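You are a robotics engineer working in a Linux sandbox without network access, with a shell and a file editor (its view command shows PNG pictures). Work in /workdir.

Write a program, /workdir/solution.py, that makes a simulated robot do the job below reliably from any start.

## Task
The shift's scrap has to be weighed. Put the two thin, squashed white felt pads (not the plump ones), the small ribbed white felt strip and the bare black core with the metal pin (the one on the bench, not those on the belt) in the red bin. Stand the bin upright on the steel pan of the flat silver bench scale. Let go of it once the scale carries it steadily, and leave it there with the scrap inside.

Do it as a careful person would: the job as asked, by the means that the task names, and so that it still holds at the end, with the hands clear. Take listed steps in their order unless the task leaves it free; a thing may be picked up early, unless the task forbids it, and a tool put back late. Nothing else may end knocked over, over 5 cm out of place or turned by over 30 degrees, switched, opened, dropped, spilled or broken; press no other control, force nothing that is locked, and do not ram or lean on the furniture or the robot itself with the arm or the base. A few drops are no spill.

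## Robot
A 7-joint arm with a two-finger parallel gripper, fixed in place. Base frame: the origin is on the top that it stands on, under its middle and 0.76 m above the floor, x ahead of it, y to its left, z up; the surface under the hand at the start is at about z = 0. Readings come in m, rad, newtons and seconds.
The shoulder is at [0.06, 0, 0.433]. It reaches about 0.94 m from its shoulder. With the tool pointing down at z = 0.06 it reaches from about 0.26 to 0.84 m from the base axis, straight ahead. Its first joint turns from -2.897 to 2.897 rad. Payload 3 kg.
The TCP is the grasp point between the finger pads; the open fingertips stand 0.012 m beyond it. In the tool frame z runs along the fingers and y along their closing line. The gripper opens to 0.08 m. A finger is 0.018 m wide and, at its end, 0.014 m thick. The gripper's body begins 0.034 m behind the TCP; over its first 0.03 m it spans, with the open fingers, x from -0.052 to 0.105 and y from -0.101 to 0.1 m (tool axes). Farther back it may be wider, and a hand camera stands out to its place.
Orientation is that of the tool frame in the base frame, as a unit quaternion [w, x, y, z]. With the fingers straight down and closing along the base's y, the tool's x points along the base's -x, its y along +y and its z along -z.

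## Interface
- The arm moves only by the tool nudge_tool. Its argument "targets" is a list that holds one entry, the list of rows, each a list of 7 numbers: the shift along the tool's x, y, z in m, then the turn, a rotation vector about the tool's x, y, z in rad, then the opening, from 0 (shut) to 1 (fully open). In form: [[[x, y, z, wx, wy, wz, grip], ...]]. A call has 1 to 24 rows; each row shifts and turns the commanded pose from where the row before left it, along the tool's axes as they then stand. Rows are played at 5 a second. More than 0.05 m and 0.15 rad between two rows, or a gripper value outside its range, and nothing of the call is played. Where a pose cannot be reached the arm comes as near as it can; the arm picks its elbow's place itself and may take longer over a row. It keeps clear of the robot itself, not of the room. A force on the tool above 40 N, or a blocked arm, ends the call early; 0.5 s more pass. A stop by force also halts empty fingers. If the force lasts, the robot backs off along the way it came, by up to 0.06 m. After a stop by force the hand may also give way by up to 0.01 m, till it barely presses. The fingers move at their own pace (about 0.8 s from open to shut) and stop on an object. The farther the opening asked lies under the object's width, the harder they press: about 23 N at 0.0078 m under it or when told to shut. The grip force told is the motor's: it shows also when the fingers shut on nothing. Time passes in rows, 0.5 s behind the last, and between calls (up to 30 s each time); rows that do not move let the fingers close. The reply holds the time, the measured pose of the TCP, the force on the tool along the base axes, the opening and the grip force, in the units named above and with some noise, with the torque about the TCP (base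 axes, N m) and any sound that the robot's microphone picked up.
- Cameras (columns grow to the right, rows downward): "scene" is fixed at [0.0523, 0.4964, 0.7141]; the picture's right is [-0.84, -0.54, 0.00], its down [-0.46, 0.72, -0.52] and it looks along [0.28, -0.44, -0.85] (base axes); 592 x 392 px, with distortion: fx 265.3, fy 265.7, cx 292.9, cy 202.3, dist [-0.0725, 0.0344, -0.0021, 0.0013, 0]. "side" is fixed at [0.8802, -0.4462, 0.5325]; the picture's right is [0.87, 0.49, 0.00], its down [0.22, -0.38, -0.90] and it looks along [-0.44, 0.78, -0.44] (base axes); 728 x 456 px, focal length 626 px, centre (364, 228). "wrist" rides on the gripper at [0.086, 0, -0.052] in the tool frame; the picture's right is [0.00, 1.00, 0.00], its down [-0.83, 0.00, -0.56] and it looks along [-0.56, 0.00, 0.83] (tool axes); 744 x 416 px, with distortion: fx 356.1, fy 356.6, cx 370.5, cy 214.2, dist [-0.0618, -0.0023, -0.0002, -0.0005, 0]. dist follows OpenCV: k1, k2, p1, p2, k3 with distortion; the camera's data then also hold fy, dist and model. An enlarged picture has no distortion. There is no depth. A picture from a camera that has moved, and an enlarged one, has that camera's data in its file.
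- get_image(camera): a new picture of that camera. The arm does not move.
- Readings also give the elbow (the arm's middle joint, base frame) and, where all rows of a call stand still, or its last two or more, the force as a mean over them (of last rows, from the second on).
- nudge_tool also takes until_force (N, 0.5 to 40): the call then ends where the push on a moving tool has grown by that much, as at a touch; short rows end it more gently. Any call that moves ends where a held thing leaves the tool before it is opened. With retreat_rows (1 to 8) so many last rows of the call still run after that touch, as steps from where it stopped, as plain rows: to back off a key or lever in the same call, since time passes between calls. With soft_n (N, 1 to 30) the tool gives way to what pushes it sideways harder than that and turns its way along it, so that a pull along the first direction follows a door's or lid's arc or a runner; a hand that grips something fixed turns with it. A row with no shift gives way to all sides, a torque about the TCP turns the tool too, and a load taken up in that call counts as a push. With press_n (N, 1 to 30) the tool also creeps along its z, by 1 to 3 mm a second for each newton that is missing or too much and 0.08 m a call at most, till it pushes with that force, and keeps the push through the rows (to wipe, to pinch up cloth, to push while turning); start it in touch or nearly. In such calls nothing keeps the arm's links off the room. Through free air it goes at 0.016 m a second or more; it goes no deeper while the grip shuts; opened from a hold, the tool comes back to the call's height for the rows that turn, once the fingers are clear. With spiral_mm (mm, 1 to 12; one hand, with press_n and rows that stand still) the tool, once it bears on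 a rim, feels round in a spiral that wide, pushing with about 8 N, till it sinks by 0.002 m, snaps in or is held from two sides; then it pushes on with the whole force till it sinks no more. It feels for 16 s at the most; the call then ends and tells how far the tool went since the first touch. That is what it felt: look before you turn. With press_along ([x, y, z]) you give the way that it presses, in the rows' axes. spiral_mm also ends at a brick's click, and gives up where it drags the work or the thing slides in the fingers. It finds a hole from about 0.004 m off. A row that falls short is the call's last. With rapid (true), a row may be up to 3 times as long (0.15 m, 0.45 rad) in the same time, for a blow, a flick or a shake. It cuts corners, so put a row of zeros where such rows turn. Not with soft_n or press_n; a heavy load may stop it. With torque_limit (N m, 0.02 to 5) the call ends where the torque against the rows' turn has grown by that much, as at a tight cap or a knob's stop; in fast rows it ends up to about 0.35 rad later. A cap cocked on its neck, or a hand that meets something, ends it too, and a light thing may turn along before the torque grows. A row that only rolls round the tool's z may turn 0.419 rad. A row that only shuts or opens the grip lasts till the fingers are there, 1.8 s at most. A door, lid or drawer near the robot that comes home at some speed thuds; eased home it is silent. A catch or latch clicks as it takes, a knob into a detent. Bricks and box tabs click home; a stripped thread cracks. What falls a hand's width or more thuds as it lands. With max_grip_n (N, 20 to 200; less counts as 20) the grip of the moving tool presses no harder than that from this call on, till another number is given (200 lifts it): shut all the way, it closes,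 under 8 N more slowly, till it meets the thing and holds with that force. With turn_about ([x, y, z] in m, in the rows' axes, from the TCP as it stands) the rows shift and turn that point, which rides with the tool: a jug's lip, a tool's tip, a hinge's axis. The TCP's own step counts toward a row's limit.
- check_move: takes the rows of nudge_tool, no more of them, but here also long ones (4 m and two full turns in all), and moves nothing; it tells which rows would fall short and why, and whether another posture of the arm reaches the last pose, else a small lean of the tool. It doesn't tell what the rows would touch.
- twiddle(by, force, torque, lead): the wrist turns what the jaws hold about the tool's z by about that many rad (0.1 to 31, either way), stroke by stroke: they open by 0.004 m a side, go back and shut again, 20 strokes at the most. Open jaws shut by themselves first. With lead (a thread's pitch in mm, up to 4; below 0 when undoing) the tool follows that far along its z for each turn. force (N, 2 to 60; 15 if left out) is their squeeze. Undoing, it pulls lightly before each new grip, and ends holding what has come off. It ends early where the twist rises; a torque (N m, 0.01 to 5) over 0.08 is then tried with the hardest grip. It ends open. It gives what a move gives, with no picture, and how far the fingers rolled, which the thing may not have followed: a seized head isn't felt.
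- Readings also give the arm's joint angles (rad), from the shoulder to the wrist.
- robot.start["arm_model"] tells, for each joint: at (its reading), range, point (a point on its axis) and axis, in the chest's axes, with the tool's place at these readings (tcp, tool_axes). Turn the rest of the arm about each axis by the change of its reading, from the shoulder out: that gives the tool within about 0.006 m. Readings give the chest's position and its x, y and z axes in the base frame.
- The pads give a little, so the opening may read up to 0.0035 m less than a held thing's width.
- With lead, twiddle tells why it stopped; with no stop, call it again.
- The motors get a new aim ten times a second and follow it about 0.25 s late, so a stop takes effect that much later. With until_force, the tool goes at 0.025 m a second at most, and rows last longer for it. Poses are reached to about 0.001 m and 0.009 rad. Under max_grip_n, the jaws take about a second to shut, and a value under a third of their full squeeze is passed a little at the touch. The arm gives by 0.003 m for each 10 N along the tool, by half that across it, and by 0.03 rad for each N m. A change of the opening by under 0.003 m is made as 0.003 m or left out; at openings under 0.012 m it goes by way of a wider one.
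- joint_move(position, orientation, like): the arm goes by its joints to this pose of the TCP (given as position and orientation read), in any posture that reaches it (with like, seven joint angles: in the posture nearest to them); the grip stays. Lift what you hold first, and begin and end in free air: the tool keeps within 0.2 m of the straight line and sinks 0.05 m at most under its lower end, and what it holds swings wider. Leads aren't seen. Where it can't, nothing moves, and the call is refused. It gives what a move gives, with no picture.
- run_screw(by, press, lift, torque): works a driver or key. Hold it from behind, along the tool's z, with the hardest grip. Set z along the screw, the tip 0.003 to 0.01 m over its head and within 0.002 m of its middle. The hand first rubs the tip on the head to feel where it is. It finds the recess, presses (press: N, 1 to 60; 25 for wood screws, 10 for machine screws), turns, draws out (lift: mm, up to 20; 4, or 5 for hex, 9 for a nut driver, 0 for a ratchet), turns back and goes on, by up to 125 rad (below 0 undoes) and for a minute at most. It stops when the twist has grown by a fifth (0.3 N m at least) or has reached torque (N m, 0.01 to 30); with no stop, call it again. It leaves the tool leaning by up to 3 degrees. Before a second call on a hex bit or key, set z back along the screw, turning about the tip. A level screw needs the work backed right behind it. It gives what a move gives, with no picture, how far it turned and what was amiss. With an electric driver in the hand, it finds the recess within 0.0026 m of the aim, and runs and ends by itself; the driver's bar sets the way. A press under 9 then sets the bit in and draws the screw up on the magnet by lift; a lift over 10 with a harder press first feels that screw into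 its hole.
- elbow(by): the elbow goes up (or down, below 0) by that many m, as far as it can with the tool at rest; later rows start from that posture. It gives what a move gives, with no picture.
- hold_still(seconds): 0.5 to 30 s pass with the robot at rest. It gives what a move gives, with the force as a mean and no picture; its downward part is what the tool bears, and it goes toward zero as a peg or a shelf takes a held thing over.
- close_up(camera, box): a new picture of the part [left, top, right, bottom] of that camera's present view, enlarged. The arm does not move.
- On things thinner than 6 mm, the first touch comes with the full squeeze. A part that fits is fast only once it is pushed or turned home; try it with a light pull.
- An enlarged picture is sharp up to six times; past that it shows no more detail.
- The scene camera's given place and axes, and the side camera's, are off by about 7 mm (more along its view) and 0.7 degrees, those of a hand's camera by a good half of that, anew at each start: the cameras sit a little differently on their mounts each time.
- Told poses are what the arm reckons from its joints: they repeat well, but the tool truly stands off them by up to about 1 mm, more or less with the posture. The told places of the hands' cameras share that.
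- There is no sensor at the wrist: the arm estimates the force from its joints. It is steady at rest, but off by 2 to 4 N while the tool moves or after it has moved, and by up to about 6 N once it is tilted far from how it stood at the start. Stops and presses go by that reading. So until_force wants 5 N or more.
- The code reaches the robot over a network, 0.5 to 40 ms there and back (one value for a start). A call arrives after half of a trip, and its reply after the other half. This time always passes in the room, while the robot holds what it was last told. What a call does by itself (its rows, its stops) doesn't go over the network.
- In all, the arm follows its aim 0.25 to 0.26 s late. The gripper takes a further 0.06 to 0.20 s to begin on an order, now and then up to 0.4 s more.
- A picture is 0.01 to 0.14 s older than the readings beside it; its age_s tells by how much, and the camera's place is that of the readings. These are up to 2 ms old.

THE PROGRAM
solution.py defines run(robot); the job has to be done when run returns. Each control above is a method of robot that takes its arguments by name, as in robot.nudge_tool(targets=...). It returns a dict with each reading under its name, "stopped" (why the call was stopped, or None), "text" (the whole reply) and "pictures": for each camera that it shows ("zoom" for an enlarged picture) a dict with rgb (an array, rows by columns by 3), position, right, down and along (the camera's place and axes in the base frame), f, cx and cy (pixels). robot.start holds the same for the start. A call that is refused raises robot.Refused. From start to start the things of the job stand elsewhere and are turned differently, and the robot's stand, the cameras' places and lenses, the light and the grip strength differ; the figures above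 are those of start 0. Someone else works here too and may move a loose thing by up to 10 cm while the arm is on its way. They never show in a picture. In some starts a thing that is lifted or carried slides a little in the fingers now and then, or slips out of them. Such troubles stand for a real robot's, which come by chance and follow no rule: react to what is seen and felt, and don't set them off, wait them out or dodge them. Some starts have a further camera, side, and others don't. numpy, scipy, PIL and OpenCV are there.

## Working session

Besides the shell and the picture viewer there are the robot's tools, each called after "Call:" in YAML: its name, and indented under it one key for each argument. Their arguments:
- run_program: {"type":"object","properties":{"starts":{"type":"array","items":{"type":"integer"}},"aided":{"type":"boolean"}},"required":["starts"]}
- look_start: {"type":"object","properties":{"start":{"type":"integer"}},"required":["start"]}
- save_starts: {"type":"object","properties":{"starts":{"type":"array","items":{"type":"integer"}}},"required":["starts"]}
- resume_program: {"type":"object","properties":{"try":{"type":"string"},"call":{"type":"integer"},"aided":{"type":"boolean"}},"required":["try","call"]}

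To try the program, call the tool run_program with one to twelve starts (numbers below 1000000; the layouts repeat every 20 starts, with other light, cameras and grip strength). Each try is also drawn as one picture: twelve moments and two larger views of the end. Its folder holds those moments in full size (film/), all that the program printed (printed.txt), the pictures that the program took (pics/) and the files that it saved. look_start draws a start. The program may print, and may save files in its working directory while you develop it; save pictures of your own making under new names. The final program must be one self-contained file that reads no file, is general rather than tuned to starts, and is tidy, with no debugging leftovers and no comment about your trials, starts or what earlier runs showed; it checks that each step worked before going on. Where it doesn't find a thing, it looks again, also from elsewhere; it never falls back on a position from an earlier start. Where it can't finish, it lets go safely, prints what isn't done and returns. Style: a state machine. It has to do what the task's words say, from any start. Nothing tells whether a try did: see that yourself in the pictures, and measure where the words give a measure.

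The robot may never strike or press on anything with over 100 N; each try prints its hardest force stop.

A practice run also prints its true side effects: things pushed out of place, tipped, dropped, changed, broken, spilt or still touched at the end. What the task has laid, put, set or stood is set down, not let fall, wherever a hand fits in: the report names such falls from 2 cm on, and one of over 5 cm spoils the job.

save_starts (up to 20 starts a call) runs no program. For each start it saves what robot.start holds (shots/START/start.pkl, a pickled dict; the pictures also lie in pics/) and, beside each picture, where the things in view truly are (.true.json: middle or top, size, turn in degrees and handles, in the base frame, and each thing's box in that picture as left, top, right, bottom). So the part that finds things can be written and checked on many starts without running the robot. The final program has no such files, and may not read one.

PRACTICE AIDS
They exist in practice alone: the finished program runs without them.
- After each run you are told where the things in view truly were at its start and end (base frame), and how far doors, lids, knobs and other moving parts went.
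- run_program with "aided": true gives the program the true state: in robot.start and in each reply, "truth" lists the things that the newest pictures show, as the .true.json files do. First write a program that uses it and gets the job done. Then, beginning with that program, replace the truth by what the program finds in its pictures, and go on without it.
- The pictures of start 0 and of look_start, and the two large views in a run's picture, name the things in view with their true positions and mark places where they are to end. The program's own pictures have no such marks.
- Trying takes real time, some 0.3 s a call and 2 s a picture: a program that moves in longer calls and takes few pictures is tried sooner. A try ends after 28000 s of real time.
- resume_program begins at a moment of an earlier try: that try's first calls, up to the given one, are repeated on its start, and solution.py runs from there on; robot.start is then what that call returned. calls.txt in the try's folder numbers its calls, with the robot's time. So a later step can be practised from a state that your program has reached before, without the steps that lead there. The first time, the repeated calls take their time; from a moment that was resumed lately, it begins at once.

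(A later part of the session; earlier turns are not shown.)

```bash
cd /workdir; cat dev/p5_terrain.py dev/p6_plan.py
```

```text
# ---------------------------------------------------------------- the bench

class Terrain:
    """How high things may stand on the bench, cell by cell.

    Wherever a picture shows green bench or floor, the whole line of sight is free.
    """

    CELL, RANGE = 0.008, 1.1
    LEVELS = (0.0, 0.012, 0.025, 0.045, 0.07, 0.1, 0.13, 0.17, 0.22, 0.28)
    UNSEEN, TALL = 0.15, 2.0
    # The robot's own stand: its plate, and the columns (x, y, radius) that rise from it.
    PLATE_PLACE, PLATE_SIZE = np.array([-0.022, 0.048, 0.0, 0.0]), np.array([0.335, 0.345, 0.1])
    COLUMNS = ((0.06, 0.0, 0.08), (-0.155, 0.175, 0.04))

    def __init__(self):
        ticks = np.arange(-self.RANGE, self.RANGE, self.CELL)
        self.xy = np.stack(np.meshgrid(ticks, ticks, indexing="ij"), axis=-1)
        self.carved = np.where(self.round_about(np.array(self.COLUMNS[0]), 0.52), self.LEVELS[-1], self.TALL)
        self.seen, self.behind_bin, self.stood_on = np.zeros((3, *self.carved.shape), bool)
        self.stood_on[self.cells([0.0, 0.0])] = True

    def cells(self, points):
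        index = np.round((np.asarray(points)[..., :2] + self.RANGE) / self.CELL).astype(int)
        return tuple(np.moveaxis(np.clip(index, 0, len(self.xy) - 1), -1, 0))

    def footprint(self, place, size, margin=0.0):
        return (np.abs(local(self.xy, place)) < size[:2] / 2 + margin).all(axis=-1)

    def round_about(self, xy, radius):
        return np.linalg.norm(self.xy - xy[:2], axis=-1) < radius

    def add(self, view):
        green, red = shrunk(view.green, 1), grown(view.red, 4) & view.shown
        low_things = red.copy()
        for tray in contours_of(view.teal, 300):
            low_things |= filled(view.shape, cv2.convexHull(tray)[:, 0]) & view.shown
        ground = np.dstack([self.xy, np.zeros(self.carved.shape)])
        self.seen |= view.sample(view.shown & ~red, ground)
        self.behind_bin |= view.sample(red, ground)
        for level in self.LEVELS:
            unsure = self.carved > level
            free = view.sample(green | low_things if level > BIN_HEIGHT else green, ground[unsure] + [0, 0, level])
            self.carved[unsure] = np.where(free, level, self.carved[unsure])

    def clear(self, place, size, margin):
        """Takes the ground under and round a known thing for plain bench."""
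        self.carved[self.footprint(place, size, margin)] = 0
        self.stood_on |= self.footprint(place, size, -0.004)

    def heights(self, things=()):
        """The height of each cell, with the robot's stand and these (place, size) on it."""
        heights = np.where(self.seen, self.carved, np.minimum(self.carved, self.UNSEEN * ~self.behind_bin))
        beside_plate = self.footprint(self.PLATE_PLACE, self.PLATE_SIZE, 0.08)
        heights[beside_plate] = np.minimum(heights[beside_plate], self.PLATE_SIZE[2])
        for place, size in [(self.PLATE_PLACE, self.PLATE_SIZE), *things]:
            inside = self.footprint(place, size)
            heights[inside] = np.maximum(heights[inside], place[3] + size[2])
        for *xy, radius in self.COLUMNS:
            heights[self.round_about(xy, radius)] = self.TALL
        return heights.astype(np.float32)

    def open_ground(self, point):
        """The ground that hangs together with this point, with the small things on it; the rail ends it."""
        _, labels = cv2.connectedComponents(opened(self.heights() == 0, 2).astype(np.uint8), connectivity=4)
        return shrunk(grown(labels == labels[self.cells(point)], 5), 5)

    def sure_bench(self):
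        """The ground between the things that stand on the bench: the floor is just as green."""
        corners = np.argwhere(self.stood_on)[:, ::-1].astype(np.int32)
        return filled(self.carved.shape, cv2.convexHull(corners)[:, 0])


class Scene:
    """What has been seen so far: the bin, the scale, the scrap and the room round them."""

    def __init__(self):
        self.terrain = Terrain()
        self.bin = self.scale = None
        self.sighted = []
        self.pieces = []

    def put_bin(self, place):
        self.bin = place
        self.terrain.clear(place, BIN_SIZE, 0.015)

    def put_scale(self, place):
        self.scale = place
        self.terrain.clear(place, SCALE_SIZE, 0.015)

    def things(self, but=None):
        """(place, size) of each known thing, but for the one that stands at the given place."""
        things = [(self.bin, BIN_SIZE), (self.scale, SCALE_SIZE)] + [(p.place, p.size) for p in self.pieces]
        return [(place, size) for place, size in things
                if place is not None and (but is None or np.linalg.norm(place[:2] - but[:2]) > 0.015)]

    def note(self, view):
        """Takes in a picture; returns the small things that it shows on the bench."""
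        self.terrain.add(view)
        bare = shrunk(view.green, 3)
        self.sighted = [s for s in self.sighted if not view.sample(bare, np.r_[s.xy, 0.006])]
        new = sightings(view, [placed(SCALE[0], self.scale)])
        self.sighted += new
        return new

    def forget(self, xy):
        self.sighted = [s for s in self.sighted if np.linalg.norm(s.xy - xy[:2]) > SAME_PIECE]
        self.pieces = [p for p in self.pieces if np.linalg.norm(p.place[:2] - xy[:2]) > SAME_PIECE]

    def sort_out(self):
        """Lists the things on the bench that may be scrap, the likeliest first."""
        ground, level = self.terrain.open_ground(self.scale), self.terrain.heights() == 0
        groups = []
        for sighting in sorted(self.sighted, key=lambda s: (not s.whole, s.distance)):
            group = next((g for g in groups if np.linalg.norm(g[0].xy - sighting.xy) < SAME_PIECE), None)
            if group is None:
                groups.append([sighting])
            elif sighting.whole:
                group.append(sighting)
        groups = [max(([s for s in group if s.kind == kind] for kind in ("core", "felt")), key=len) for group in groups]
        ranked = []
        for group in groups:
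            if ground[self.terrain.cells(group[0].xy)] and np.linalg.norm(group[0].xy) < 1.05:
                piece = measure(*group[:3])
                clutter = 1 - level[self.terrain.round_about(piece.place, 0.09)].mean()
                heap = sum(np.linalg.norm(other[0].xy - group[0].xy) < 0.09 for other in groups) - 1
                ranked.append((piece.misfit + 1.5 / len(group) + 4 * clutter + 0.7 * heap, piece))
        self.pieces = [piece for doubt, piece in sorted(ranked, key=lambda entry: entry[0]) if doubt < 3.2]
        self.ranked = ranked
        for piece in self.pieces:
            if piece.misfit < 1.2 and len(piece.seen) > 1:
                self.terrain.clear(piece.place, piece.size, 0.02)

# ---------------------------------------------------------------- planning

OPEN_FINGERS = np.vstack(finger_solids(FULL_OPENING))
WRIST = wire_frame([(-0.05, 0.05, -0.05, 0.05, -0.15), (-0.05, 0.05, -0.05, 0.05, -0.28)], spacing=0.03)
HAND = np.vstack([HAND_BODY[::2], WRIST])
RELEASE_OPENING, WALL_OPENING = 0.044, 0.04
STAND_OFF = 0.08


def every(*choices):
    """All combinations of the choices, as one array for each."""
    return np.array(list(itertools.product(*choices)), float).T


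BIN_UNDERSIDE = every(np.linspace(-0.077, 0.077, 9), np.linspace(-0.102, 0.102, 12), [0]).T


def backed_off(poses, distance):
    """Poses drawn back along the fingers."""
    return poses - distance * np.concatenate([tool_axes(poses)[..., 2], np.zeros_like(poses[..., 3:])], axis=-1)


def poses_round(piece, yaw, pitch, along):
    """Poses with the fingertips just over the bench on both sides of a piece, set back from its middle by `along`."""
    height = piece.place[3] + 0.003 + 0.012 * np.cos(pitch) + 0.009 * np.abs(np.sin(pitch))
    return np.column_stack([piece.place[:2] + along[:, None] * heading(yaw), height, yaw, pitch, np.zeros(len(yaw))])


def sideways(poses, distances):
    """Poses shifted along the fingers' closing line."""
    return poses + distances[:, None] * np.column_stack([tool_axes(poses)[..., 1], np.zeros((len(poses), 3))])


class Planner:
    """Finds poses and ways that the arm reaches and that keep clear of what stands on the bench.

    A move is an array of poses: the first is where the arm travels to, the others follow from there.
    """

    def __init__(self, kin, scene, now, but=None):
        self.kin, self.scene, self.terrain, self.now = kin, scene, scene.terrain, now
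        self.heights = self.terrain.heights(scene.things(but))
        self.tight, self.wide = (cv2.dilate(self.heights, disc(radius)) for radius in (1, 2))
        self.wary = self.wide.copy()
        for place, size in scene.things(but):
            if size[2] > 0.05:
                # The bin may be pushed aside while the arm is on its way.
                near = self.terrain.footprint(place, size, 0.1)
                self.wary[near] = np.maximum(self.wary[near], size[2] - 0.02)

    def headroom(self, points, poses, heights):
        """How high the lowest of these points of the tool is over the ground below it."""
        spots = in_base(points, poses)
        return (spots[..., 2] - heights[self.terrain.cells(spots)]).min(axis=-1)

    def best(self, moves, costs, test=None, wanted=8):
        """The cheapest moves that are in reach and pass the test, each with its cost."""
        costs = costs + 0.05 * np.abs(self.kin.twist(moves[:, 0]) - self.kin.twist(self.now))
        order, found = np.argsort(costs), []
        for batch in np.array_split(order, len(order) // 250 + 1):
            if len(found) >= wanted and costs[batch[0]] > found[0][0]:
                break
            if test is not None and len(batch):
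                batch = batch[test(moves[batch])]
            for step in range(moves.shape[1]):
                if len(batch):
                    joints, reached = self.kin.inverse(moves[batch, -1 - step])
                    costs[batch] += 0.3 * self.kin.strain(joints) / moves.shape[1]
                    batch = batch[reached]
            found = sorted(found + [(costs[index], index) for index in batch])
        return [(cost, moves[index]) for cost, index in found[:wanted]]

    def looks(self, point, distance, slant, seen_from):
        """Poses that show a point in the middle of the picture, at about that slant and from a new side."""
        yaw, pitch, scale = every(np.radians(np.arange(0, 360, 20)), np.radians([-15, 0, 15, 30, 45]), [1, 1.3])
        poses = np.column_stack([np.zeros((len(yaw), 3)), yaw, pitch, np.zeros(len(yaw))])
        sight = tool_axes(poses) @ CAMERA_TURN[:, 2]
        poses[:, :3] = point - (distance * scale)[:, None] * sight - tool_axes(poses) @ CAMERA_PLACE
        costs = (scale - 1) + 0.8 * (np.arccos(-sight[:, 2]) - slant) ** 2
        for position in seen_from:
            before = (point - position) / np.linalg.norm(point - position)
            costs += np.exp(-np.sum((sight - before) ** 2, axis=1) / 0.15)
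        between = point - np.linspace(0.25, 1, 20)[:, None, None] * distance * sight
        costs += 2 * (between[..., 2] < self.heights[self.terrain.cells(between)]).any(axis=0)
        whole = np.vstack([HAND, OPEN_FINGERS])
        return self.best(poses[:, None], costs, lambda moves: self.headroom(whole, moves[:, 0], self.wide) > 0.03)

    def passable(self, moves, openings):
        """Whether hand and fingers keep clear of all things through each of these moves."""
        steps = np.concatenate([moves, (moves[:, 1:] + moves[:, :-1]) / 2], axis=1)
        poses = steps.reshape(-1, 6)
        fingers = np.concatenate(finger_solids(np.repeat(np.broadcast_to(openings, len(moves)), steps.shape[1])), axis=1)
        free = (self.headroom(fingers, poses, self.tight) > 0.001) & (self.headroom(HAND, poses, self.wide) > 0.008)
        return free.reshape(steps.shape[:2]).all(axis=1)

    def grasps(self, piece):
        """Moves (stand-off, grasp) that take a piece by its sides."""
        felt = piece.kind == "felt"
        side, skew, pitch, along, across = every(
            range(4) if felt else (1, 3), np.radians([0, -12, 12, -24, 24] if felt else [0, -10, 10]),
            np.radians([0, -10, 10, -20, 20, 30, 38]), (0, -0.005, 0.005), (0, -0.01, 0.01, -0.017, 0.017))
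        poses = sideways(poses_round(piece, piece.place[2] + side * np.pi / 2 + skew, pitch, along), across)
        costs = 1.2 * np.abs(pitch) + 1.5 * np.abs(skew) + 30 * (np.abs(along) + np.abs(across)) + 0.15 * (side % 2)
        return self.best(np.stack([backed_off(poses, STAND_OFF), poses], axis=1), costs,
                         lambda moves: self.passable(moves, piece.opening_at(moves[:, 1])))

    def rakes(self, piece):
        """Moves (stand-off, beside, end) in which one wide-open finger sweeps a far piece towards the base."""
        bearing, distance = self.kin.polar(piece.place)
        if distance < 0.8:
            return []
        side, skew, pitch, along = every(range(4), np.radians([0, -8, 8]), np.radians([20, 30, 38]),
                                         np.arange(0, 0.021, 0.001))
        poses = poses_round(piece, piece.place[2] + side * np.pi / 2 + skew, pitch, along)
        outward = tool_axes(poses)[:, :2, 1] @ heading(bearing)
        poses = sideways(poses, -np.sign(outward) * (FULL_OPENING / 2 - piece.half_width(poses) - 0.003))
        # A finger that doesn't reach the piece's middle would soon spin it, so it sweeps only a little.
        ends = sideways(poses, -np.sign(outward) * np.where(along < 0.009, 0.05, 0.02))
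        costs = 100 * along + 3 * np.abs(skew) + 0.5 * pitch - np.abs(outward)
        useful = np.abs(outward) > 0.25
        return self.best(np.stack([backed_off(poses, STAND_OFF), poses, ends], axis=1)[useful], costs[useful],
                         lambda moves: self.passable(moves, FULL_OPENING))

    def approaches(self, piece):
        """The grasps for a piece; or the rakes, where a grasp would be awkward at the end of the arm's reach."""
        grasps = self.grasps(piece)
        return grasps if grasps and grasps[0][0] < 1.2 else self.rakes(piece) or grasps

    def releases(self, piece, lying=()):
        """Moves (hover, release) that bring a held piece close over the bin's floor.

        The hand is wider than the bin, so it dips in aslant as far as the walls allow.
        """
        place = self.scene.bin
        yaws = np.arange(0, 360, 5)
        deep = every(yaws[np.abs(wrap(yaws, 180)) < 36], (5, 10, 15), (-24, -22, -20, -18, -16, 16, 18, 20, 22, 24))
        angles = np.radians(np.hstack([deep, every(yaws[::3], (-10, 0, 10, 20, 30, 40), (-10, 0, 10))]).T)
        fingers = np.vstack([*finger_solids(RELEASE_OPENING), piece.held])
        turned = in_base(np.vstack([HAND_BODY, fingers]), np.column_stack([np.zeros_like(angles), angles]))
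        body_low, finger_low = turned[:, :-len(fingers), 2].min(axis=1), turned[:, -len(fingers):, 2].min(axis=1)
        resting = BIN_FLOOR + piece.size[2] / 2 - turned[:, -len(piece.held):, 2][:, :8].mean(axis=1)
        poses, costs = [], []
        for fall in (0.015, 0.0175, 0.024, 0.032, 0.04):
            height = resting + fall
            sunk = (turned[..., 2] + height[:, None] < BIN_HEIGHT + 0.003)[..., None]
            low, high = np.where(sunk, turned[..., :2], 1).min(axis=1), np.where(sunk, turned[..., :2], -1).max(axis=1)
            slack = (BIN_INSIDE - (high - low)) / 2
            fits = (slack.min(axis=1) > 0.004) & (height + finger_low > 0.007) & (height + body_low > 0.026)
            cost = 20 * fall + 1.2 * (fall > 0.02) + 70 * (0.012 - slack.min(axis=1)).clip(0)
            cost += 0.5 * np.sum(angles[:, 1:] ** 2, axis=1)
            for side in every((-1, 0, 1), (-1, 0, 1)).T:
                spare = (slack - 0.012).clip(0)
                chosen = fits & (spare[:, side != 0] > 0.008).all(axis=1)
                spot = placed(np.column_stack([side * spare - (low + high) / 2, height])[chosen], place)
                poses.append(np.column_stack([spot, angles[chosen] + [place[2], 0, 0]]))
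                costs.append(cost[chosen] + 0.02 * np.abs(side).sum())
        poses, costs = np.vstack(poses), np.concatenate(costs)
        for xy in lying:
            costs += 0.9 * np.exp(-np.sum((poses[:, :2] - xy) ** 2, axis=1) / 0.035 ** 2)
        hover = poses.copy()
        hover[:, 2] = place[3] + BIN_HEIGHT + 0.07
        outside = Planner(self.kin, self.scene, self.now, but=place)
        return self.best(np.stack([hover, poses], axis=1), costs,
                         lambda moves: outside.headroom(HAND, moves[:, 1], outside.wide) > 0.01)

    def bin_moves(self, goals):
        """Moves (stand-off, grip, set down) that take the bin by a wall and stand it at one of the goals."""
        place = self.scene.bin
        wall, side, pitch, along, goal = every(range(4), (-1, 1), np.radians([0, -10, 10, 20, 28]), (0, -0.015, 0.015),
                                               range(len(goals)))
        normal, goals = wall * np.pi / 2, np.array(goals)[goal.astype(int)]
        spot = (BIN_INSIDE[wall.astype(int) % 2, None] / 2 + 0.003) * heading(normal)
        spot += along[:, None] * heading(normal + np.pi / 2)
        body = in_base(HAND_BODY, np.outer(pitch, [0, 0, 0, 0, 1, 0]))
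        height = BIN_HEIGHT + 0.008 - body[..., 2].min(axis=1)

        def poses_at(places):
            turned = spot[:, :1] * heading(places[..., 2]) + spot[:, 1:] * heading(places[..., 2] + np.pi / 2)
            return np.column_stack([places[..., :2] + turned, places[..., 3] + height,
                                    places[..., 2] + normal + side * np.pi / 2, pitch, np.zeros(len(spot))])

        grips, ends = poses_at(place), poses_at(goals)
        costs = 0.8 * (wall % 2) + 1.5 * np.abs(pitch) + 30 * np.abs(along) + goals[:, 4]
        costs += 0.15 * np.abs(self.kin.twist(ends) - self.kin.twist(grips))
        fingers = np.vstack(finger_solids(WALL_OPENING))

        def clear(moves):
            steps = moves.reshape(-1, 6)
            free = (self.headroom(fingers, steps, self.tight) > 0.005) & (self.headroom(HAND, steps, self.wide) > 0.01)
            return free.reshape(-1, 3).all(axis=1)

        return self.best(np.stack([backed_off(grips, STAND_OFF), grips, ends], axis=1), costs, clear)

    def free_spots(self):
        """Places on the open bench, in easy reach, to which the bin could be shifted; each with a cost."""
        place, sure = self.scene.bin, self.terrain.sure_bench()
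        bearing, distance, turn = every(np.arange(-2, 1.7, 0.06), np.arange(0.4, 0.66, 0.04), (0, -0.5, 0.5))
        spots = np.column_stack([self.kin.at(bearing, distance), place[2] + turn, np.zeros(len(turn))])
        floor = block([-0.07, -0.095, 0], [0.07, 0.095, 0])
        crowded = cv2.dilate(self.heights, disc(4)) > 0
        for piece in self.scene.pieces:
            crowded |= self.terrain.round_about(piece.place, 0.09)
        costs = np.linalg.norm(spots[:, :2] - place[:2], axis=1) + 4 * (distance - 0.55).clip(0) + 0.1 * np.abs(turn)
        free = [np.r_[spot, cost] for spot, cost in zip(spots, costs) if sure[self.terrain.cells(placed(floor, spot))].all()
                and not crowded[self.terrain.footprint(spot, BIN_SIZE)].any()]
        return sorted(free, key=lambda spot: spot[4])[:6]

    def ways(self, start, end, points, gap, load=None):
        """Ways between two poses that keep these points of the tool over all things, the best first.

        A load may slip, so it is kept over the open bench where it can be, and away from the scale's button.
        """
        share = np.linspace(0, 1, 18)[:, None]
        across = turn_matrix(np.pi / 2) @ (end - start)[:2] / max(np.linalg.norm((end - start)[:2]), 0.1)
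        twists = self.kin.twist(np.array([start, end]))
        risky = ~self.terrain.sure_bench() | (cv2.dilate(self.heights, disc(3)) > 0.013)
        button = self.terrain.round_about(placed(TARE_BUTTON, self.scene.scale), 0.022)
        options = []
        for bow, timing in itertools.product((0, -0.05, 0.05, -0.1, 0.1, -0.15, 0.15, -0.2, 0.2, -0.3, 0.3), (1, 2.5, 0.5)):
            way = start + share * (end - start)
            way[:, :2] += bow * np.sin(np.pi * share) * across
            bearing, distance = self.kin.polar(way)
            way[:, 3] = bearing - (twists[0] + share[:, 0] ** timing * (twists[1] - twists[0]))
            needed = way[:, 2] + (gap - self.headroom(points, way, self.wary)).clip(0)
            run = np.r_[0, np.cumsum(np.linalg.norm(np.diff(way[:, :2], axis=0), axis=1) + 0.1 * np.abs(np.diff(way[:, 3])))]
            apart = (np.abs(run[:, None] - run) - 1.01 * np.diff(run).max()).clip(0)
            lifted = (needed - 0.8 * apart).max(axis=1)
            cost = run[-1] + 4 * np.mean(lifted - way[:, 2]) + 0.02 * (timing != 1)
            cost += 10 * (min(0.33, distance[0], distance[-1]) - distance.min()).clip(0)
            if load is not None:
                over_button = button[self.terrain.cells(in_base(load, way))].any(axis=1)
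                cost += 2 * run[-1] * risky[self.terrain.cells(way)].mean() + 10 * over_button.mean()
            way[:, 2] = lifted
            if lifted.max() < 0.6 and np.abs(np.diff(bearing)).max() < np.pi:
                options.append((cost, np.vstack([way, end])))
        for _, way in sorted(options, key=lambda option: option[0])[:10]:
            if self.kin.inverse(way[1:])[1].all():
                yield way
```

```bash
cd /workdir; sed -n 1,300p dev/p7_job.py
```

```text
# ---------------------------------------------------------------- the job

class State(Enum):
    SURVEY = auto()
    CHOOSE = auto()
    INSPECT = auto()
    APPROACH = auto()
    RAKE = auto()
    PICK = auto()
    STOW = auto()
    SEARCH = auto()
    FIND_BIN = auto()
    COUNT = auto()
    FIND_SCALE = auto()
    GRIP_BIN = auto()
    CARRY_BIN = auto()
    CHECK_SCALE = auto()
    SET_BIN_DOWN = auto()
    VERIFY = auto()
    GIVE_UP = auto()
    END = auto()


WANTED = {"felt": 3, "core": 1}
PAD_IN_HAND = Scrap("felt", np.zeros(4), PAD_SIZE, 0.0).taken_at(np.array([0, 0, 0.015, 0, 0, 0]))
MOST_VISITS, MOST_SHIFTS, MOST_WEIGHINGS = 40, 4, 3
TOUCH = 8.0
# The bin is carried so high that it clears the scale however far it slides in the fingers.
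CARRY_GAP = 0.042
# It comes over the pan from this side of the scale, away from the button.
OFF_BUTTON = np.array([-0.07, 0.0])
# Rounds of survey poses: (bearing from the bin in degrees, distance from the base, pitch in degrees).
SURVEY_ROUNDS = [
    [(b, 0.4, -8) for b in (-50, -17, 17, 50)] + [(b, 0.34, 22) for b in (50, 17, -17, -50)],
    [(b, 0.36, 10) for b in (-85, -33, 0, 33, 85)],
    [(b, 0.5, 15) for b in (60, 30, 0, -30, -60)],
    [(b, 0.36, 10) for b in (-200, -160, -120, 120, 160, 200)]]
SURVEY_HEIGHT, BEARING_RANGE = 0.44, (-2.1, 1.75)


class Job:
    """The state machine: each state is the method of that name and returns the next state."""

    def __init__(self, robot):
        self.robot = robot
        self.arm, self.kin, self.scene = Arm(robot), Kinematics(robot.start), Scene()
        self.mount = None
        self.survey_views, self.survey_round = [], 0
        self.missing = dict(WANTED)
        self.refused, self.lying = [], []
        self.piece = self.move = self.lost_at = None
        self.bin_grip = self.bin_goal = None
        self.to_scale = self.scale_doubted = self.scale_settled = False
        self.shifts = self.weighings = 0

    def run(self):
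        state, visits = State.SURVEY, dict.fromkeys(State, 0)
        while state is not State.END:
            visits[state] += 1
            if visits[state] > MOST_VISITS:
                state = State.GIVE_UP
            state = getattr(self, state.name.lower())()
        for kind, count in self.missing.items():
            if count:
                print(f"Not done: {count} {kind} piece(s) not known to be in the bin.")

    # -- seeing and moving

    @property
    def load(self):
        """The points of the piece in the fingers, in the tool's axes; None with no piece there."""
        return None if self.piece is None else self.piece.held

    def planner(self, but=None):
        return Planner(self.kin, self.scene, self.arm.pose, but)

    def picture(self):
        """What the wrist camera shows now."""
        solids = finger_solids(self.arm.opening)
        if self.load is not None:
            solids.append(self.load)
        picture = self.robot.get_image(camera="wrist")["pictures"]["wrist"]
        return View(picture, self.mount if self.mount is not None else np.zeros(6),
                    [in_base(solid, self.arm.measured) for solid in solids])

    def high_pose(self, bearing, distance=0.4, pitch=0.0):
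        bearing = np.clip(bearing, *BEARING_RANGE)
        return np.r_[self.kin.at(bearing, distance), SURVEY_HEIGHT, bearing, pitch, 0]

    def swing_high(self, pose):
        """Lifts the hand clear of the bench, then swings by the joints to a high pose, in an easy posture."""
        if self.arm.pose[2] < 0.3:
            self.arm.follow(line(self.arm.pose, raised(self.arm.pose, 0.3)))
        return self.arm.pose[2] > 0.25 and self.arm.swing(pose, self.kin.inverse(pose)[0][0])

    def try_ways(self, planner, moves, load, gap):
        points = np.vstack([HAND, *finger_solids(self.arm.opening)] + ([] if load is None else [load]))
        for _, move in moves:
            for way in itertools.islice(planner.ways(self.arm.pose, move[0], points, gap, load), 2):
                if self.arm.can_follow(np.vstack([way, move[1:2]])):
                    return way
        return None

    def travel(self, planner, moves, load=None, gap=0.04):
        """Goes to the beginning of the first of these moves that the robot can make; tells whether it got there."""
        if load is None:
            self.arm.raise_elbow()
        way = self.try_ways(planner, moves, load, gap)
        if way is None and moves and self.bin_grip is None:
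            self.swing_high(self.high_pose(self.kin.polar(moves[0][1][0])[0]))
            way = self.try_ways(planner, moves, load, gap)
        return way is not None and self.arm.follow(way)

    def looks_at(self, point, distance, count, slant=0.0, seen_from=()):
        """Pictures of a point, each from another side, taken as they are asked for."""
        seen_from = list(seen_from)
        for _ in range(count):
            planner = self.planner()
            self.travel(planner, planner.looks(point, distance, slant, seen_from), self.load)
            view = self.picture()
            seen_from.append(view.position)
            yield view

    def line_up(self, moves):
        """Goes to the beginning of the first of these moves that begins about here; returns that move, or None."""
        for _, move in moves:
            off = move[0] - self.arm.pose
            if np.linalg.norm(off[:3]) < 0.04 and np.abs(wrap(off[3:])).max() < 0.35 and self.arm.can_follow(move[:2]):
                return move if self.arm.follow(line(self.arm.pose, move[0])) else None
        return None

    def feel_in(self, pose):
        """Goes straight to the pose, stopping at a touch; returns how far it stayed from it."""
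        self.arm.follow(line(self.arm.pose, pose), until_force=TOUCH)
        return np.linalg.norm(self.arm.measured[:3] - pose[:3])

    def holds_piece(self):
        return self.load is not None and self.arm.squeeze > 1

    def holds_bin(self):
        return 0.0015 < self.arm.opening < 0.012

    # -- finding things

    def bin_bearing(self):
        """In which direction the bin stands, by what is known so far."""
        if self.scene.bin is not None:
            return self.kin.polar(self.scene.bin)[0]
        for view in map(View, self.robot.start["pictures"].values()):
            patch = red_patch(view)
            if patch is not None:
                return self.kin.polar(view.ground(patch, 0.05).mean(axis=0))[0]
        return self.kin.polar(self.arm.pose)[0]

    def sweep(self):
        """Takes the pictures of the next round of the survey."""
        centre, views = self.bin_bearing(), []
        for offset, distance, pitch in SURVEY_ROUNDS[self.survey_round]:
            pose = self.high_pose(centre + np.radians(offset), distance, np.radians(pitch))
            if not (views and self.arm.follow(self.kin.arc(self.arm.pose, pose), pace=0.045)):
                self.swing_high(pose)
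            views.append(self.picture())
        self.survey_round += 1
        return views

    def survey(self):
        """Looks over the bench from high up, and from elsewhere each time that something is missing."""
        if self.survey_round == len(SURVEY_ROUNDS):
            return State.GIVE_UP
        views = self.sweep()
        if self.mount is None:
            views = self.survey_views = self.survey_views + views
        bin_place, scale_place = find_bin(views, self.scene.scale), find_scale(views)
        if self.mount is None:
            if bin_place is None or scale_place is None:
                return State.SURVEY
            self.mount = fit_mount(views, [(BIN, bin_place, bin_outlines(views)),
                                           (SCALE, scale_place, scale_outlines(views, scale_place))])
            bin_place = fit_solids(BIN, bin_outlines(views), [bin_place]).place
            scale_place = fit_solids(SCALE, scale_outlines(views, scale_place), [scale_place]).place
        if bin_place is not None:
            self.scene.put_bin(bin_place)
        if scale_place is not None:
            self.scene.put_scale(scale_place)
        for view in views:
            self.scene.note(view)
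        return State.CHOOSE

    def locate_bin(self, count=3):
        """Finds the bin anew near its last place; yields each picture that shows it."""
        for view in self.looks_at(np.r_[self.scene.bin[:2], 0.05], 0.4, count):
            place = find_bin([view], self.scene.scale)
            if place is not None:
                self.scene.put_bin(place)
                self.scene.note(view)
                yield view

    def find_bin(self):
        found = any(self.locate_bin())
        if self.load is not None:
            return State.STOW if found else State.GIVE_UP
        return State.CHOOSE if found else State.SURVEY

    def find_scale(self):
        for view in self.looks_at(np.r_[self.scene.scale[:2], SCALE_HEIGHT], 0.4, 4):
            place = find_scale([view])
            if place is not None:
                self.scale_settled = self.scale_doubted and np.linalg.norm(place[:2] - self.scene.scale[:2]) < 0.01
                self.scene.put_scale(place)
                self.scene.note(view)
                self.to_scale = True
                return State.GRIP_BIN
        return State.SURVEY

    # -- gathering the scrap

    def candidates(self):
        """The pieces on the bench that are still wanted, the likeliest first."""
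        for place in self.refused:
            if sum(np.linalg.norm(other[:2] - place[:2]) < SAME_PIECE for other in self.refused) > 2:
                self.scene.forget(place)
        self.scene.sort_out()
        return [piece for kind, count in self.missing.items()
                for piece in [p for p in self.scene.pieces if p.kind == kind][:count]]

    def choose(self):
        """Picks the next piece, unless the bin must first stand where the hand gets into it."""
        if not any(self.missing.values()):
            return State.COUNT
        pieces = self.candidates()
        if not pieces:
            return State.SURVEY if self.survey_round < len(SURVEY_ROUNDS) else State.FIND_SCALE
        self.piece = pieces[0]
        releases = self.planner().releases(PAD_IN_HAND)
        if self.shifts < MOST_SHIFTS and (not releases or releases[0][0] > 1.6):
            return self.shift_bin()
        return State.INSPECT

    def shift_bin(self):
        self.shifts += 1
        self.to_scale = False
        return State.GRIP_BIN

    def sight_piece(self, view):
        """Measures the chosen piece in a new picture, also where it has been moved; None if it isn't shown."""
        here = self.piece.place[:2]
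        others = [p.place[:2] for p in self.scene.pieces if np.linalg.norm(p.place[:2] - here) > SAME_PIECE]
        ground = self.scene.terrain.open_ground(self.scene.scale)
        seen = [s for s in self.scene.note(view)
                if s.kind == self.piece.kind and np.linalg.norm(s.xy - here) < 0.13
                and ground[self.scene.terrain.cells(s.xy)] and all(np.linalg.norm(s.xy - xy) > SAME_PIECE for xy in others)]
        if not seen:
            return None
        nearest = min(seen, key=lambda s: np.linalg.norm(s.xy - here))
        before = [s for s in self.piece.seen[:2] if s.whole and np.linalg.norm(s.xy - nearest.xy) < 0.01]
        return measure(nearest, *before)

    def inspect(self):
        """Looks at the chosen piece from near by and from low down, where its thickness shows."""
        last_look = [in_base(CAMERA_PLACE[None], move[0])[0]
                     for _, move in self.planner(but=self.piece.place).approaches(self.piece)[:1]]
        for view in self.looks_at(np.r_[self.piece.place[:2], 0.006], 0.22, 3, 1.0, last_look):
            piece = self.sight_piece(view)
            if piece is not None and piece.seen[0].whole:
                self.piece = piece
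                return State.APPROACH
            if view.sample(shrunk(view.green, 3), np.r_[self.piece.place[:2], 0.006]):
                return self.lose_piece(self.piece.place)
        return self.refuse_piece()

    def refuse_piece(self):
        self.refused.append(self.piece.place)
        return State.CHOOSE

    def lose_piece(self, place):
        self.lost_at, self.piece = place, None
        return State.SEARCH

    def approach(self):
        """Goes over the piece, for a last look at whether it lies where it was thought to."""
        planner = self.planner(but=self.piece.place)
        moves = planner.approaches(self.piece)
        if not moves and self.shifts < MOST_SHIFTS and np.linalg.norm(self.piece.place[:2] - self.scene.bin[:2]) < 0.27:
            return self.shift_bin()
        if not self.travel(planner, moves):
            return self.refuse_piece()
        view = self.picture()
        piece = self.sight_piece(view)
        if piece is None and view.sample(view.green, np.r_[self.piece.place[:2], 0.006]):
            return self.lose_piece(self.piece.place)
        if piece is not None:
            moved, self.piece = np.linalg.norm(piece.place[:2] - self.piece.place[:2]), piece
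            if moved > 0.012:
                return State.INSPECT
        if self.piece.misfit > 1.7 or self.piece.plump:
            return self.refuse_piece()
        self.move = self.line_up(self.planner(but=self.piece.place).approaches(self.piece))
        if self.move is None:
            return State.APPROACH
```

```bash
cd /workdir; sed -n 300,560p dev/p7_job.py; cat dev/p8_debug.py; cat lg.sh odd.sh dev/sub.py dev/shots.py dev/felt_eval.py
```

```text
            return State.APPROACH
        return State.PICK if len(self.move) == 2 else State.RAKE

    def rake(self):
        """Sweeps a piece that lies too far off for a grasp a little nearer."""
        _, beside, end = self.move
        if self.feel_in(beside) < 0.004:
            self.arm.follow(line(self.arm.pose, end), pace=0.004, until_force=TOUCH)
            self.arm.follow(line(self.arm.pose, self.arm.pose + 0.15 * (beside - end)))
        self.arm.follow(line(self.arm.pose, backed_off(self.arm.pose, STAND_OFF)))
        self.scene.forget(self.piece.place)
        self.piece = replace(self.piece, seen=())
        return State.INSPECT

    def pick(self):
        """Takes the piece by its sides."""
        stand_off, grasp = self.move
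        opening = float(self.piece.opening_at(grasp))
        across = abs(np.cos(grasp[3] - self.piece.place[2])) < 0.7
        self.arm.set_grip(opening)
        if self.feel_in(grasp) < 0.004:
            if self.arm.close_on(self.piece.size[0 if across else 1]):
                self.piece = self.piece.taken_at(grasp)
                self.scene.forget(self.piece.place)
                return State.STOW
            self.arm.set_grip(opening)
        self.arm.follow(line(self.arm.pose, stand_off))
        self.arm.set_grip(FULL_OPENING)
        return self.lose_piece(self.piece.place)

    def piece_slipped(self):
        place = self.arm.measured
        self.arm.follow(line(self.arm.pose, raised(self.arm.pose, max(self.arm.pose[2], 0.15))))
        self.arm.set_grip(FULL_OPENING)
        return self.lose_piece(place)

    def stow(self):
        """Carries the piece to the bin and lets it go close over the bin's floor."""
        planner = self.planner()
        arrived = self.travel(planner, planner.releases(self.piece, self.lying), self.load, gap=0.03)
        if not self.holds_piece():
            return self.piece_slipped()
        place = confirm(BIN, bin_outlines([self.picture()]), self.scene.bin, 0.03) if arrived else None
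        if place is None:
            return State.FIND_BIN
        self.scene.put_bin(place)
        move = self.line_up(self.planner().releases(self.piece, self.lying))
        if move is None:
            return State.STOW
        short = self.feel_in(move[1])
        if not self.holds_piece():
            return self.piece_slipped()
        view = self.picture()
        round_fingers = np.column_stack([move[1, :2] + 0.025 * heading(np.arange(12) * np.pi / 6), np.full(12, 0.01)])
        inside = short < 0.015 and view.sample(view.green, round_fingers).mean() < 0.15
        if inside:
            self.arm.set_grip(RELEASE_OPENING)
            self.missing[self.piece.kind] -= 1
            self.piece = None
        self.lying.append(move[1, :2])
        self.arm.follow(line(self.arm.pose, move[0]))
        if not inside:
            return State.FIND_BIN
        self.arm.set_grip(FULL_OPENING)
        return State.CHOOSE

    def search(self):
        """Looks round the place where a piece was lost from sight or from the fingers."""
        for view in self.looks_at(np.r_[self.lost_at[:2], 0.006], 0.36, 3):
            self.scene.note(view)
            if len(self.candidates()) >= sum(self.missing.values()):
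                return State.CHOOSE
        return State.COUNT

    def count(self):
        """Settles what is missing, by a vote of what the bin shows, what the bench shows and what was put in."""
        inside = None
        for view in self.locate_bin():
            shown = contents(view, self.scene.bin)
            inside = {kind: max(shown[kind], inside[kind] if inside else 0) for kind in WANTED}
            if all(inside[kind] >= WANTED[kind] for kind in WANTED):
                break
        if inside is None:
            return State.SURVEY
        self.scene.sort_out()
        for kind, wanted in WANTED.items():
            outside = sum(piece.kind == kind for piece in self.scene.pieces)
            self.missing[kind] = sorted([max(0, wanted - inside[kind]), outside, self.missing[kind]])[1]
        return State.CHOOSE if any(self.missing.values()) else State.FIND_SCALE

    # -- moving the bin

    def bin_goals(self):
        """Places (x, y, yaw, height, cost) for the bin: crosswise on the pan, clear of the button; or on the bench."""
        if not self.to_scale:
            return self.planner(but=self.scene.bin).free_spots()
        x, y, height = placed(PAN_MIDDLE, self.scene.scale)
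        return [np.r_[x, y, self.scene.scale[2] + turn, height, 0] for turn in (-np.pi / 2, np.pi / 2)]

    def grip_bin(self):
        """Takes the bin by a wall, in a way that also lets the arm stand it at its goal."""
        goals = self.bin_goals()
        if not goals:
            return State.CHOOSE
        if not self.travel(self.planner(), self.planner(but=self.scene.bin).bin_moves(goals)):
            return State.FIND_BIN
        place = confirm(BIN, bin_outlines([self.picture()]), self.scene.bin, 0.03)
        if place is None:
            return State.FIND_BIN
        self.scene.put_bin(place)
        move = self.line_up(self.planner(but=place).bin_moves(goals))
        if move is None:
            return State.GRIP_BIN
        self.arm.set_grip(WALL_OPENING)
        short = self.feel_in(move[1])
        if short < 0.02:
            if short > 0.003:
                self.arm.follow(line(self.arm.pose, backed_off(self.arm.pose, 0.004)))
            self.arm.set_grip(0.0)
            if self.holds_bin():
                self.bin_grip = self.arm.pose
                self.bin_goal = shifted(move[2], [0, 0, self.bin_grip[2] - move[1, 2]])
                return State.CARRY_BIN
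            self.arm.set_grip(WALL_OPENING)
        self.arm.follow(line(self.arm.pose, move[0]))
        self.arm.set_grip(FULL_OPENING)
        return State.FIND_BIN

    def carried_bin(self, pose):
        """The bin's place with the hand that holds it at this pose."""
        place, change = self.scene.bin, pose - self.bin_grip
        xy = pose[:2] + turn_matrix(change[3]) @ (place[:2] - self.bin_grip[:2])
        return np.r_[xy, place[2] + change[3], place[3] + change[2]]

    def let_go_of_bin(self):
        self.arm.set_grip(WALL_OPENING)
        place = self.carried_bin(self.arm.measured)
        self.arm.follow(line(self.arm.pose, backed_off(self.arm.pose, STAND_OFF)))
        self.arm.set_grip(FULL_OPENING)
        self.scene.bin, self.bin_grip, self.lying = place, None, []

    def carry_to(self, hover):
        underside = in_tool(placed(BIN_UNDERSIDE, self.scene.bin), self.bin_grip)
        moves = [(0, np.array([hover, self.bin_goal]))]
        return self.travel(self.planner(but=self.scene.bin), moves, underside, CARRY_GAP - 0.002)

    def off_button(self):
        return turn_matrix(self.scene.scale[2]) @ OFF_BUTTON

    def carry_bin(self):
        """Carries the bin over its goal; at the scale it stays a little aside, so that the scale's edge shows."""
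        inward = self.carried_bin(self.bin_goal)[:2] - self.bin_goal[:2]
        aside = 0.6 * inward + self.off_button() if self.to_scale else np.zeros(2)
        arrived = self.carry_to(shifted(self.bin_goal, np.r_[aside, CARRY_GAP]))
        if not self.holds_bin():
            return self.bin_slipped()
        if not arrived:
            return self.turn_back()
        return State.CHECK_SCALE if self.to_scale else State.SET_BIN_DOWN

    def bin_slipped(self):
        self.let_go_of_bin()
        return State.FIND_BIN

    def turn_back(self):
        if self.bin_goal is self.bin_grip:
            return State.GIVE_UP
        self.to_scale, self.bin_goal = False, self.bin_grip
        return State.CARRY_BIN

    def check_scale(self):
        """Makes sure that the scale is still under the bin, and brings the bin over the middle of the pan."""
        old = self.scene.scale
        place = confirm(SCALE, scale_outlines([self.picture()], old), old, 0.03)
        if place is None and not self.scale_settled:
            self.scale_doubted = True
            return self.turn_back()
        if place is not None:
            self.scene.scale = place
            self.bin_goal = shifted(self.bin_goal, placed(PAN_MIDDLE, place) - placed(PAN_MIDDLE, old))
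        over_pan = raised(self.bin_goal, self.arm.pose[2])
        arrived = self.arm.follow([shifted(over_pan, np.r_[self.off_button(), 0]), over_pan], pace=0.02)
        if not self.holds_bin():
            return self.bin_slipped()
        return State.SET_BIN_DOWN if arrived else State.CARRY_BIN

    def lower_bin(self, height):
        """Lowers the bin till it stands, which should be with the tool at that height; tells whether it does."""
        lowest = raised(self.arm.pose, height - 0.012)
        stopped = not self.arm.follow(line(self.arm.pose, lowest), pace=0.004, until_force=6.0)
        while stopped and self.holds_bin() and self.arm.pose[2] > height + 0.003:
            # It may have slid down in the fingers, or the touch was false: a firmer one tells.
            touch = self.arm.pose
            stopped = not self.arm.follow(line(touch, lowest), pace=0.002, until_force=9.0)
            if touch[2] - self.arm.pose[2] < 0.004:
                self.arm.follow(line(self.arm.pose, touch))
                break
        return stopped

    def wait_till_steady(self):
        forces = [np.inf]
        for _ in range(6):
            self.arm.wait(1.0)
            forces.append(self.arm.readings["ft_force"][2])
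            if abs(forces[-1] - forces[-2]) < 0.5:
                return

    def set_bin_down(self):
        """Stands the bin down, and lets go once the load on the hand stays the same."""
        stands = self.lower_bin(self.bin_goal[2])
        if not self.holds_bin():
            return self.bin_slipped()
        if self.to_scale and not stands:
            return self.turn_back()
        self.wait_till_steady()
        self.let_go_of_bin()
        return State.VERIFY if self.to_scale else State.FIND_BIN

    def verify(self):
        """Checks from above that the bin stands crosswise in the middle of the pan."""
        self.weighings += 1
        for view in self.locate_bin():
            scale = confirm(SCALE, scale_outlines([view], self.scene.scale), self.scene.scale, 0.04)
            if scale is not None:
                self.scene.scale = scale
                off_middle = np.linalg.norm(local(self.scene.bin, scale) - PAN_MIDDLE[:2])
                if off_middle < 0.02 and abs(np.cos(self.scene.bin[2] - scale[2])) < 0.25:
                    return State.END
                return State.GRIP_BIN if self.weighings < MOST_WEIGHINGS else State.GIVE_UP
        return self.shift_bin() if self.weighings < MOST_WEIGHINGS else State.GIVE_UP

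    def give_up(self):
        """Sets down what the hand holds, draws the hand back and tells what isn't done."""
        if self.bin_grip is not None:
            if self.holds_bin():
                self.lower_bin(self.bin_grip[2] - self.scene.bin[3])
            self.let_go_of_bin()
        elif self.holds_piece():
            planner = self.planner(but=self.piece.place)
            moves = planner.grasps(self.piece)
            move = self.line_up(moves) if self.travel(planner, moves, self.load) else None
            if move is not None:
                self.feel_in(move[1])
            self.arm.set_grip(RELEASE_OPENING)
        self.arm.follow(line(self.arm.pose, raised(self.arm.pose, max(self.arm.pose[2], 0.2))))
        print("Not done: the bin is not known to stand on the scale's pan.")
        return State.END


def run(robot):
    Job(robot).run()


# ---- development only
import pickle as _pickle
_J = [None]
def _short(x):
    if isinstance(x, State): return x.name
    if isinstance(x, Scrap): return f"{x.kind} {_short(x.place[:3])} size {np.round(x.size*1000,1)} mis {x.misfit:.2f} n{len(x.seen)}{'' if not x.seen or x.seen[0].whole else ' part'}"
    if isinstance(x, np.ndarray): return np.array2string(x, precision=3, suppress_small=True, max_line_width=300).replace("\n", "")
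    if isinstance(x, (list, tuple)): return "(" + " ".join(map(_short, x)) + ")"
    if isinstance(x, float): return f"{x:.4f}"
    return str(x)
def _log(*items):
    with open("log.txt", "a") as f: f.write(f"{_J[0].arm.readings['time']:6.1f} " + " ".join(map(_short, items)) + "\n")
def _wrap(owner, name, before=None, after=None):
    inner = getattr(owner, name) if isinstance(owner, type) else owner[name]
    def outer(*a, **k):
        if before: before(*a, **k)
        r = inner(*a, **k)
        if after: after(r, *a, **k)
        return r
    if isinstance(owner, type): setattr(owner, name, outer)
    else: owner[name] = outer
for _s in State:
    if _s is not State.END:
        _wrap(Job, _s.name.lower(), before=lambda job, _s=_s: _log(_s, "at", job.arm.pose, "q", job.arm.joints, f"open {job.arm.opening:.4f}"))
class _Spy:
    def __init__(self, robot): self._r, self._n, self._last = robot, 0, {}
    def __getattr__(self, name): return getattr(self._r, name)
    def get_image(self, **k):
        r = self._r.get_image(**k); job = _J[0]; self._n += 1
        with open("shots.pkl", "ab") as f:
            _pickle.dump(dict(n=self._n, time=job.arm.readings["time"], truth=r.get("truth"), pose=job.arm.measured, opening=job.arm.opening, load=job.load, mount=job.mount, bin=job.scene.bin, scale=job.scene.scale, holding_bin=job.bin_grip is not None), f)
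        return r
def _init(job, robot): _J[0] = job
_wrap(Job, "__init__", before=_init)
_wrap(Job, "sight_piece", after=lambda r, *a: _log("  sight", r))
_wrap(Job, "candidates", after=lambda r, job: _log("  cand", [f"{p.kind[0]}{p.place[:2].round(2)}" for p in job.scene.pieces], job.missing))
_wrap(Job, "line_up", after=lambda r, job, moves: _log("  line_up", None if r is None else ([c for c, m in moves if m is r][0], r[1:]), len(moves)))
_wrap(Job, "feel_in", after=lambda r, job, pose: r > 0.003 and _log("  short", r))
_wrap(Job, "travel", after=lambda r, job, planner, moves, *a, **k: r or _log("  travel failed", len(moves), moves[:1]))
_wrap(Job, "swing_high", after=lambda r, job, pose: _log("  swing", r))
_wrap(Job, "lower_bin", after=lambda r, job, h: _log("  lowered", r, job.arm.measured[2] - h, job.arm.readings["ft_force"]))
_wrap(Job, "wait_till_steady", after=lambda r, job: (_log("  steady", job.arm.readings["ft_force"]), job.picture()))
_wrap(Job, "verify", after=lambda r, job: _log("  final", r, local(job.scene.bin, job.scene.scale) - PAN_MIDDLE[:2], wrap(job.scene.bin[2] - job.scene.scale[2], np.pi)))
_wrap(Arm, "close_on", after=lambda r, arm, w: _log("  closed", r, arm.opening, arm.squeeze))
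_wrap(Arm, "can_follow", after=lambda r, *a: r or _log("  cannot follow"))
_el = lambda arm: abs(heading(np.arctan2(arm.pose[1], arm.pose[0]) + np.pi / 2) @ arm.readings["elbow"][:2])
_wrap(Arm, "raise_elbow", before=lambda arm: _el(arm) > 0.17 and _log("  elbow", _el(arm)), after=lambda r, arm: _el(arm) > 0.17 and _log("  elbow still", _el(arm)))
_wrap(Arm, "settle", after=lambda r, arm, reply, aim: r or _log("  stop", str(reply["stopped"])[:70], arm.measured[:3] - aim[:3]))
_wrap(globals(), "confirm", after=lambda r, solids, outlines, place, slack: _log("  confirm", "bin" if solids is BIN else "scale", None if r is None else (r - place)[:3]))
_wrap(globals(), "contents", after=lambda r, *a: _log("  contents", r))
_wrap(globals(), "find_bin", after=lambda r, *a: _log("  find_bin", r))
_wrap(globals(), "find_scale", after=lambda r, *a: _log("  find_scale", r))
def run(robot):
    Job(_Spy(robot)).run()
# usage: lg.sh rundir from to width
sed -E 's/ q \[[^]]*\]//; s/ +/ /g; s/([^0-9])0\.([0-9])/\1.\2/g; s/ open [0-9.]*//' /workdir/runs/$1/log.txt | uniq | sed -n "${2:-1},${3:-999}p" | cut -c1-${4:-150}
# usage: odd.sh runprefix : the unusual lines of each log
for d in /workdir/runs/$1*; do echo "== $(basename $d): $(grep -c '^ *[0-9.]* [A-Z]' $d/log.txt) states; $(grep '^ *[0-9.]* [A-Z]' $d/log.txt | awk '{print $2}' | sed 's/SURVEY/Su/;s/CHOOSE/./;s/INSPECT/i/;s/APPROACH/a/;s/PICK/p/;s/STOW/s/;s/SEARCH/SE/;s/FIND_BIN/FB/;s/COUNT/c/;s/FIND_SCALE/fs/;s/GRIP_BIN/g/;s/CARRY_BIN/k/;s/CHECK_SCALE/h/;s/SET_BIN_DOWN/d/;s/VERIFY/v/' | tr '\n' ' ' | sed 's/\. i a p s/IPS/g')"
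sh /workdir/lg.sh $(basename $d) | grep -E "stop |short|failed|None|cannot|swing|elbow|False|lowered|final|contents" | grep -v "stop stopped in row [0-9]*: the force on the tool changed" | cut -c1-${2:-110} | head -${3:-14}; done
def sub(p,*pairs):
    p='/workdir/dev/'+p+'.py'; s=open(p).read()
    for a,b in zip(pairs[::2],pairs[1::2]):
        assert s.count(a)==1,(p,a,s.count(a)); s=s.replace(a,b)
    open(p,'w').write(s)
import sys; sys.path.insert(0,'/workdir/dev')
from data import *
for p in ('p0_head','p1_kin','p2b_hand','p3_view','p4_things','p5_terrain','p6_plan'): exec(open(f'/workdir/dev/{p}.py').read())
np.set_printoptions(suppress=True,linewidth=200,precision=3)
def shots(d):
    d='/workdir/runs/'+d if '/' not in d else d
    out=[]; f=open(d+'/shots.pkl','rb')
    while True:
        try: out.append(pickle.load(f))
        except EOFError: break
    files=sorted(glob.glob(d+'/pics/*_wrist.png'))[-len(out):]
    mount=next((s['mount'] for s in out if s['mount'] is not None),np.zeros(6))
    for s,fn in zip(out,files): s['file']=fn; s['mount']=mount; s['k']=fn.split('/')[-1][:-10]
    return out
def view(s):
    solids=finger_solids(s['opening'])+([] if s['load'] is None else [s['load']])
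    return View(load_pic(s['file']),s['mount'],[in_base(x,s['pose']) for x in solids])
def survey_scene(S,n=8):
    V=[view(s) for s in S[:n]]; sc=Scene(); sc.put_bin(S[n]['bin']); sc.put_scale(S[n]['scale'])
    for v in V: sc.note(v)
    return sc,V
import sys; sys.path.insert(0,'dev')
from shots import *
for _,d in runs(sys.argv[1]):
    S=shots(d); hist=[]
    for s in S:
        if s['holding_bin'] or s['load'] is not None or not s['truth']: continue
        F=sightings(view(s))
        for t in s['truth']:
            if t['name'] in ('crushed pad','ribbed felt strip') and t['centre'][2]<0.02:
                c=np.array(t['centre'][:2])
                for f in F:
                    if np.linalg.norm(f.xy-c)<0.02 and f.kind=='felt' and f.whole:
                        before=sorted([h for h in hist if np.linalg.norm(h.xy-f.xy)<0.01],key=lambda h:h.distance)[:2]; hist.append(f)
                        if f.distance<0.26:
                            p=measure(f,*before)
                            print(d[-7:],s['k'],t['name'][:3],((p.place[:2]-c)*1000).round(1),round(np.degrees(wrap(p.place[2]-np.radians(t['yaw']),np.pi))),(p.size*1000).round(1),round(p.misfit,2),round(f.distance,2),[round(b.distance,2) for b in before])
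```

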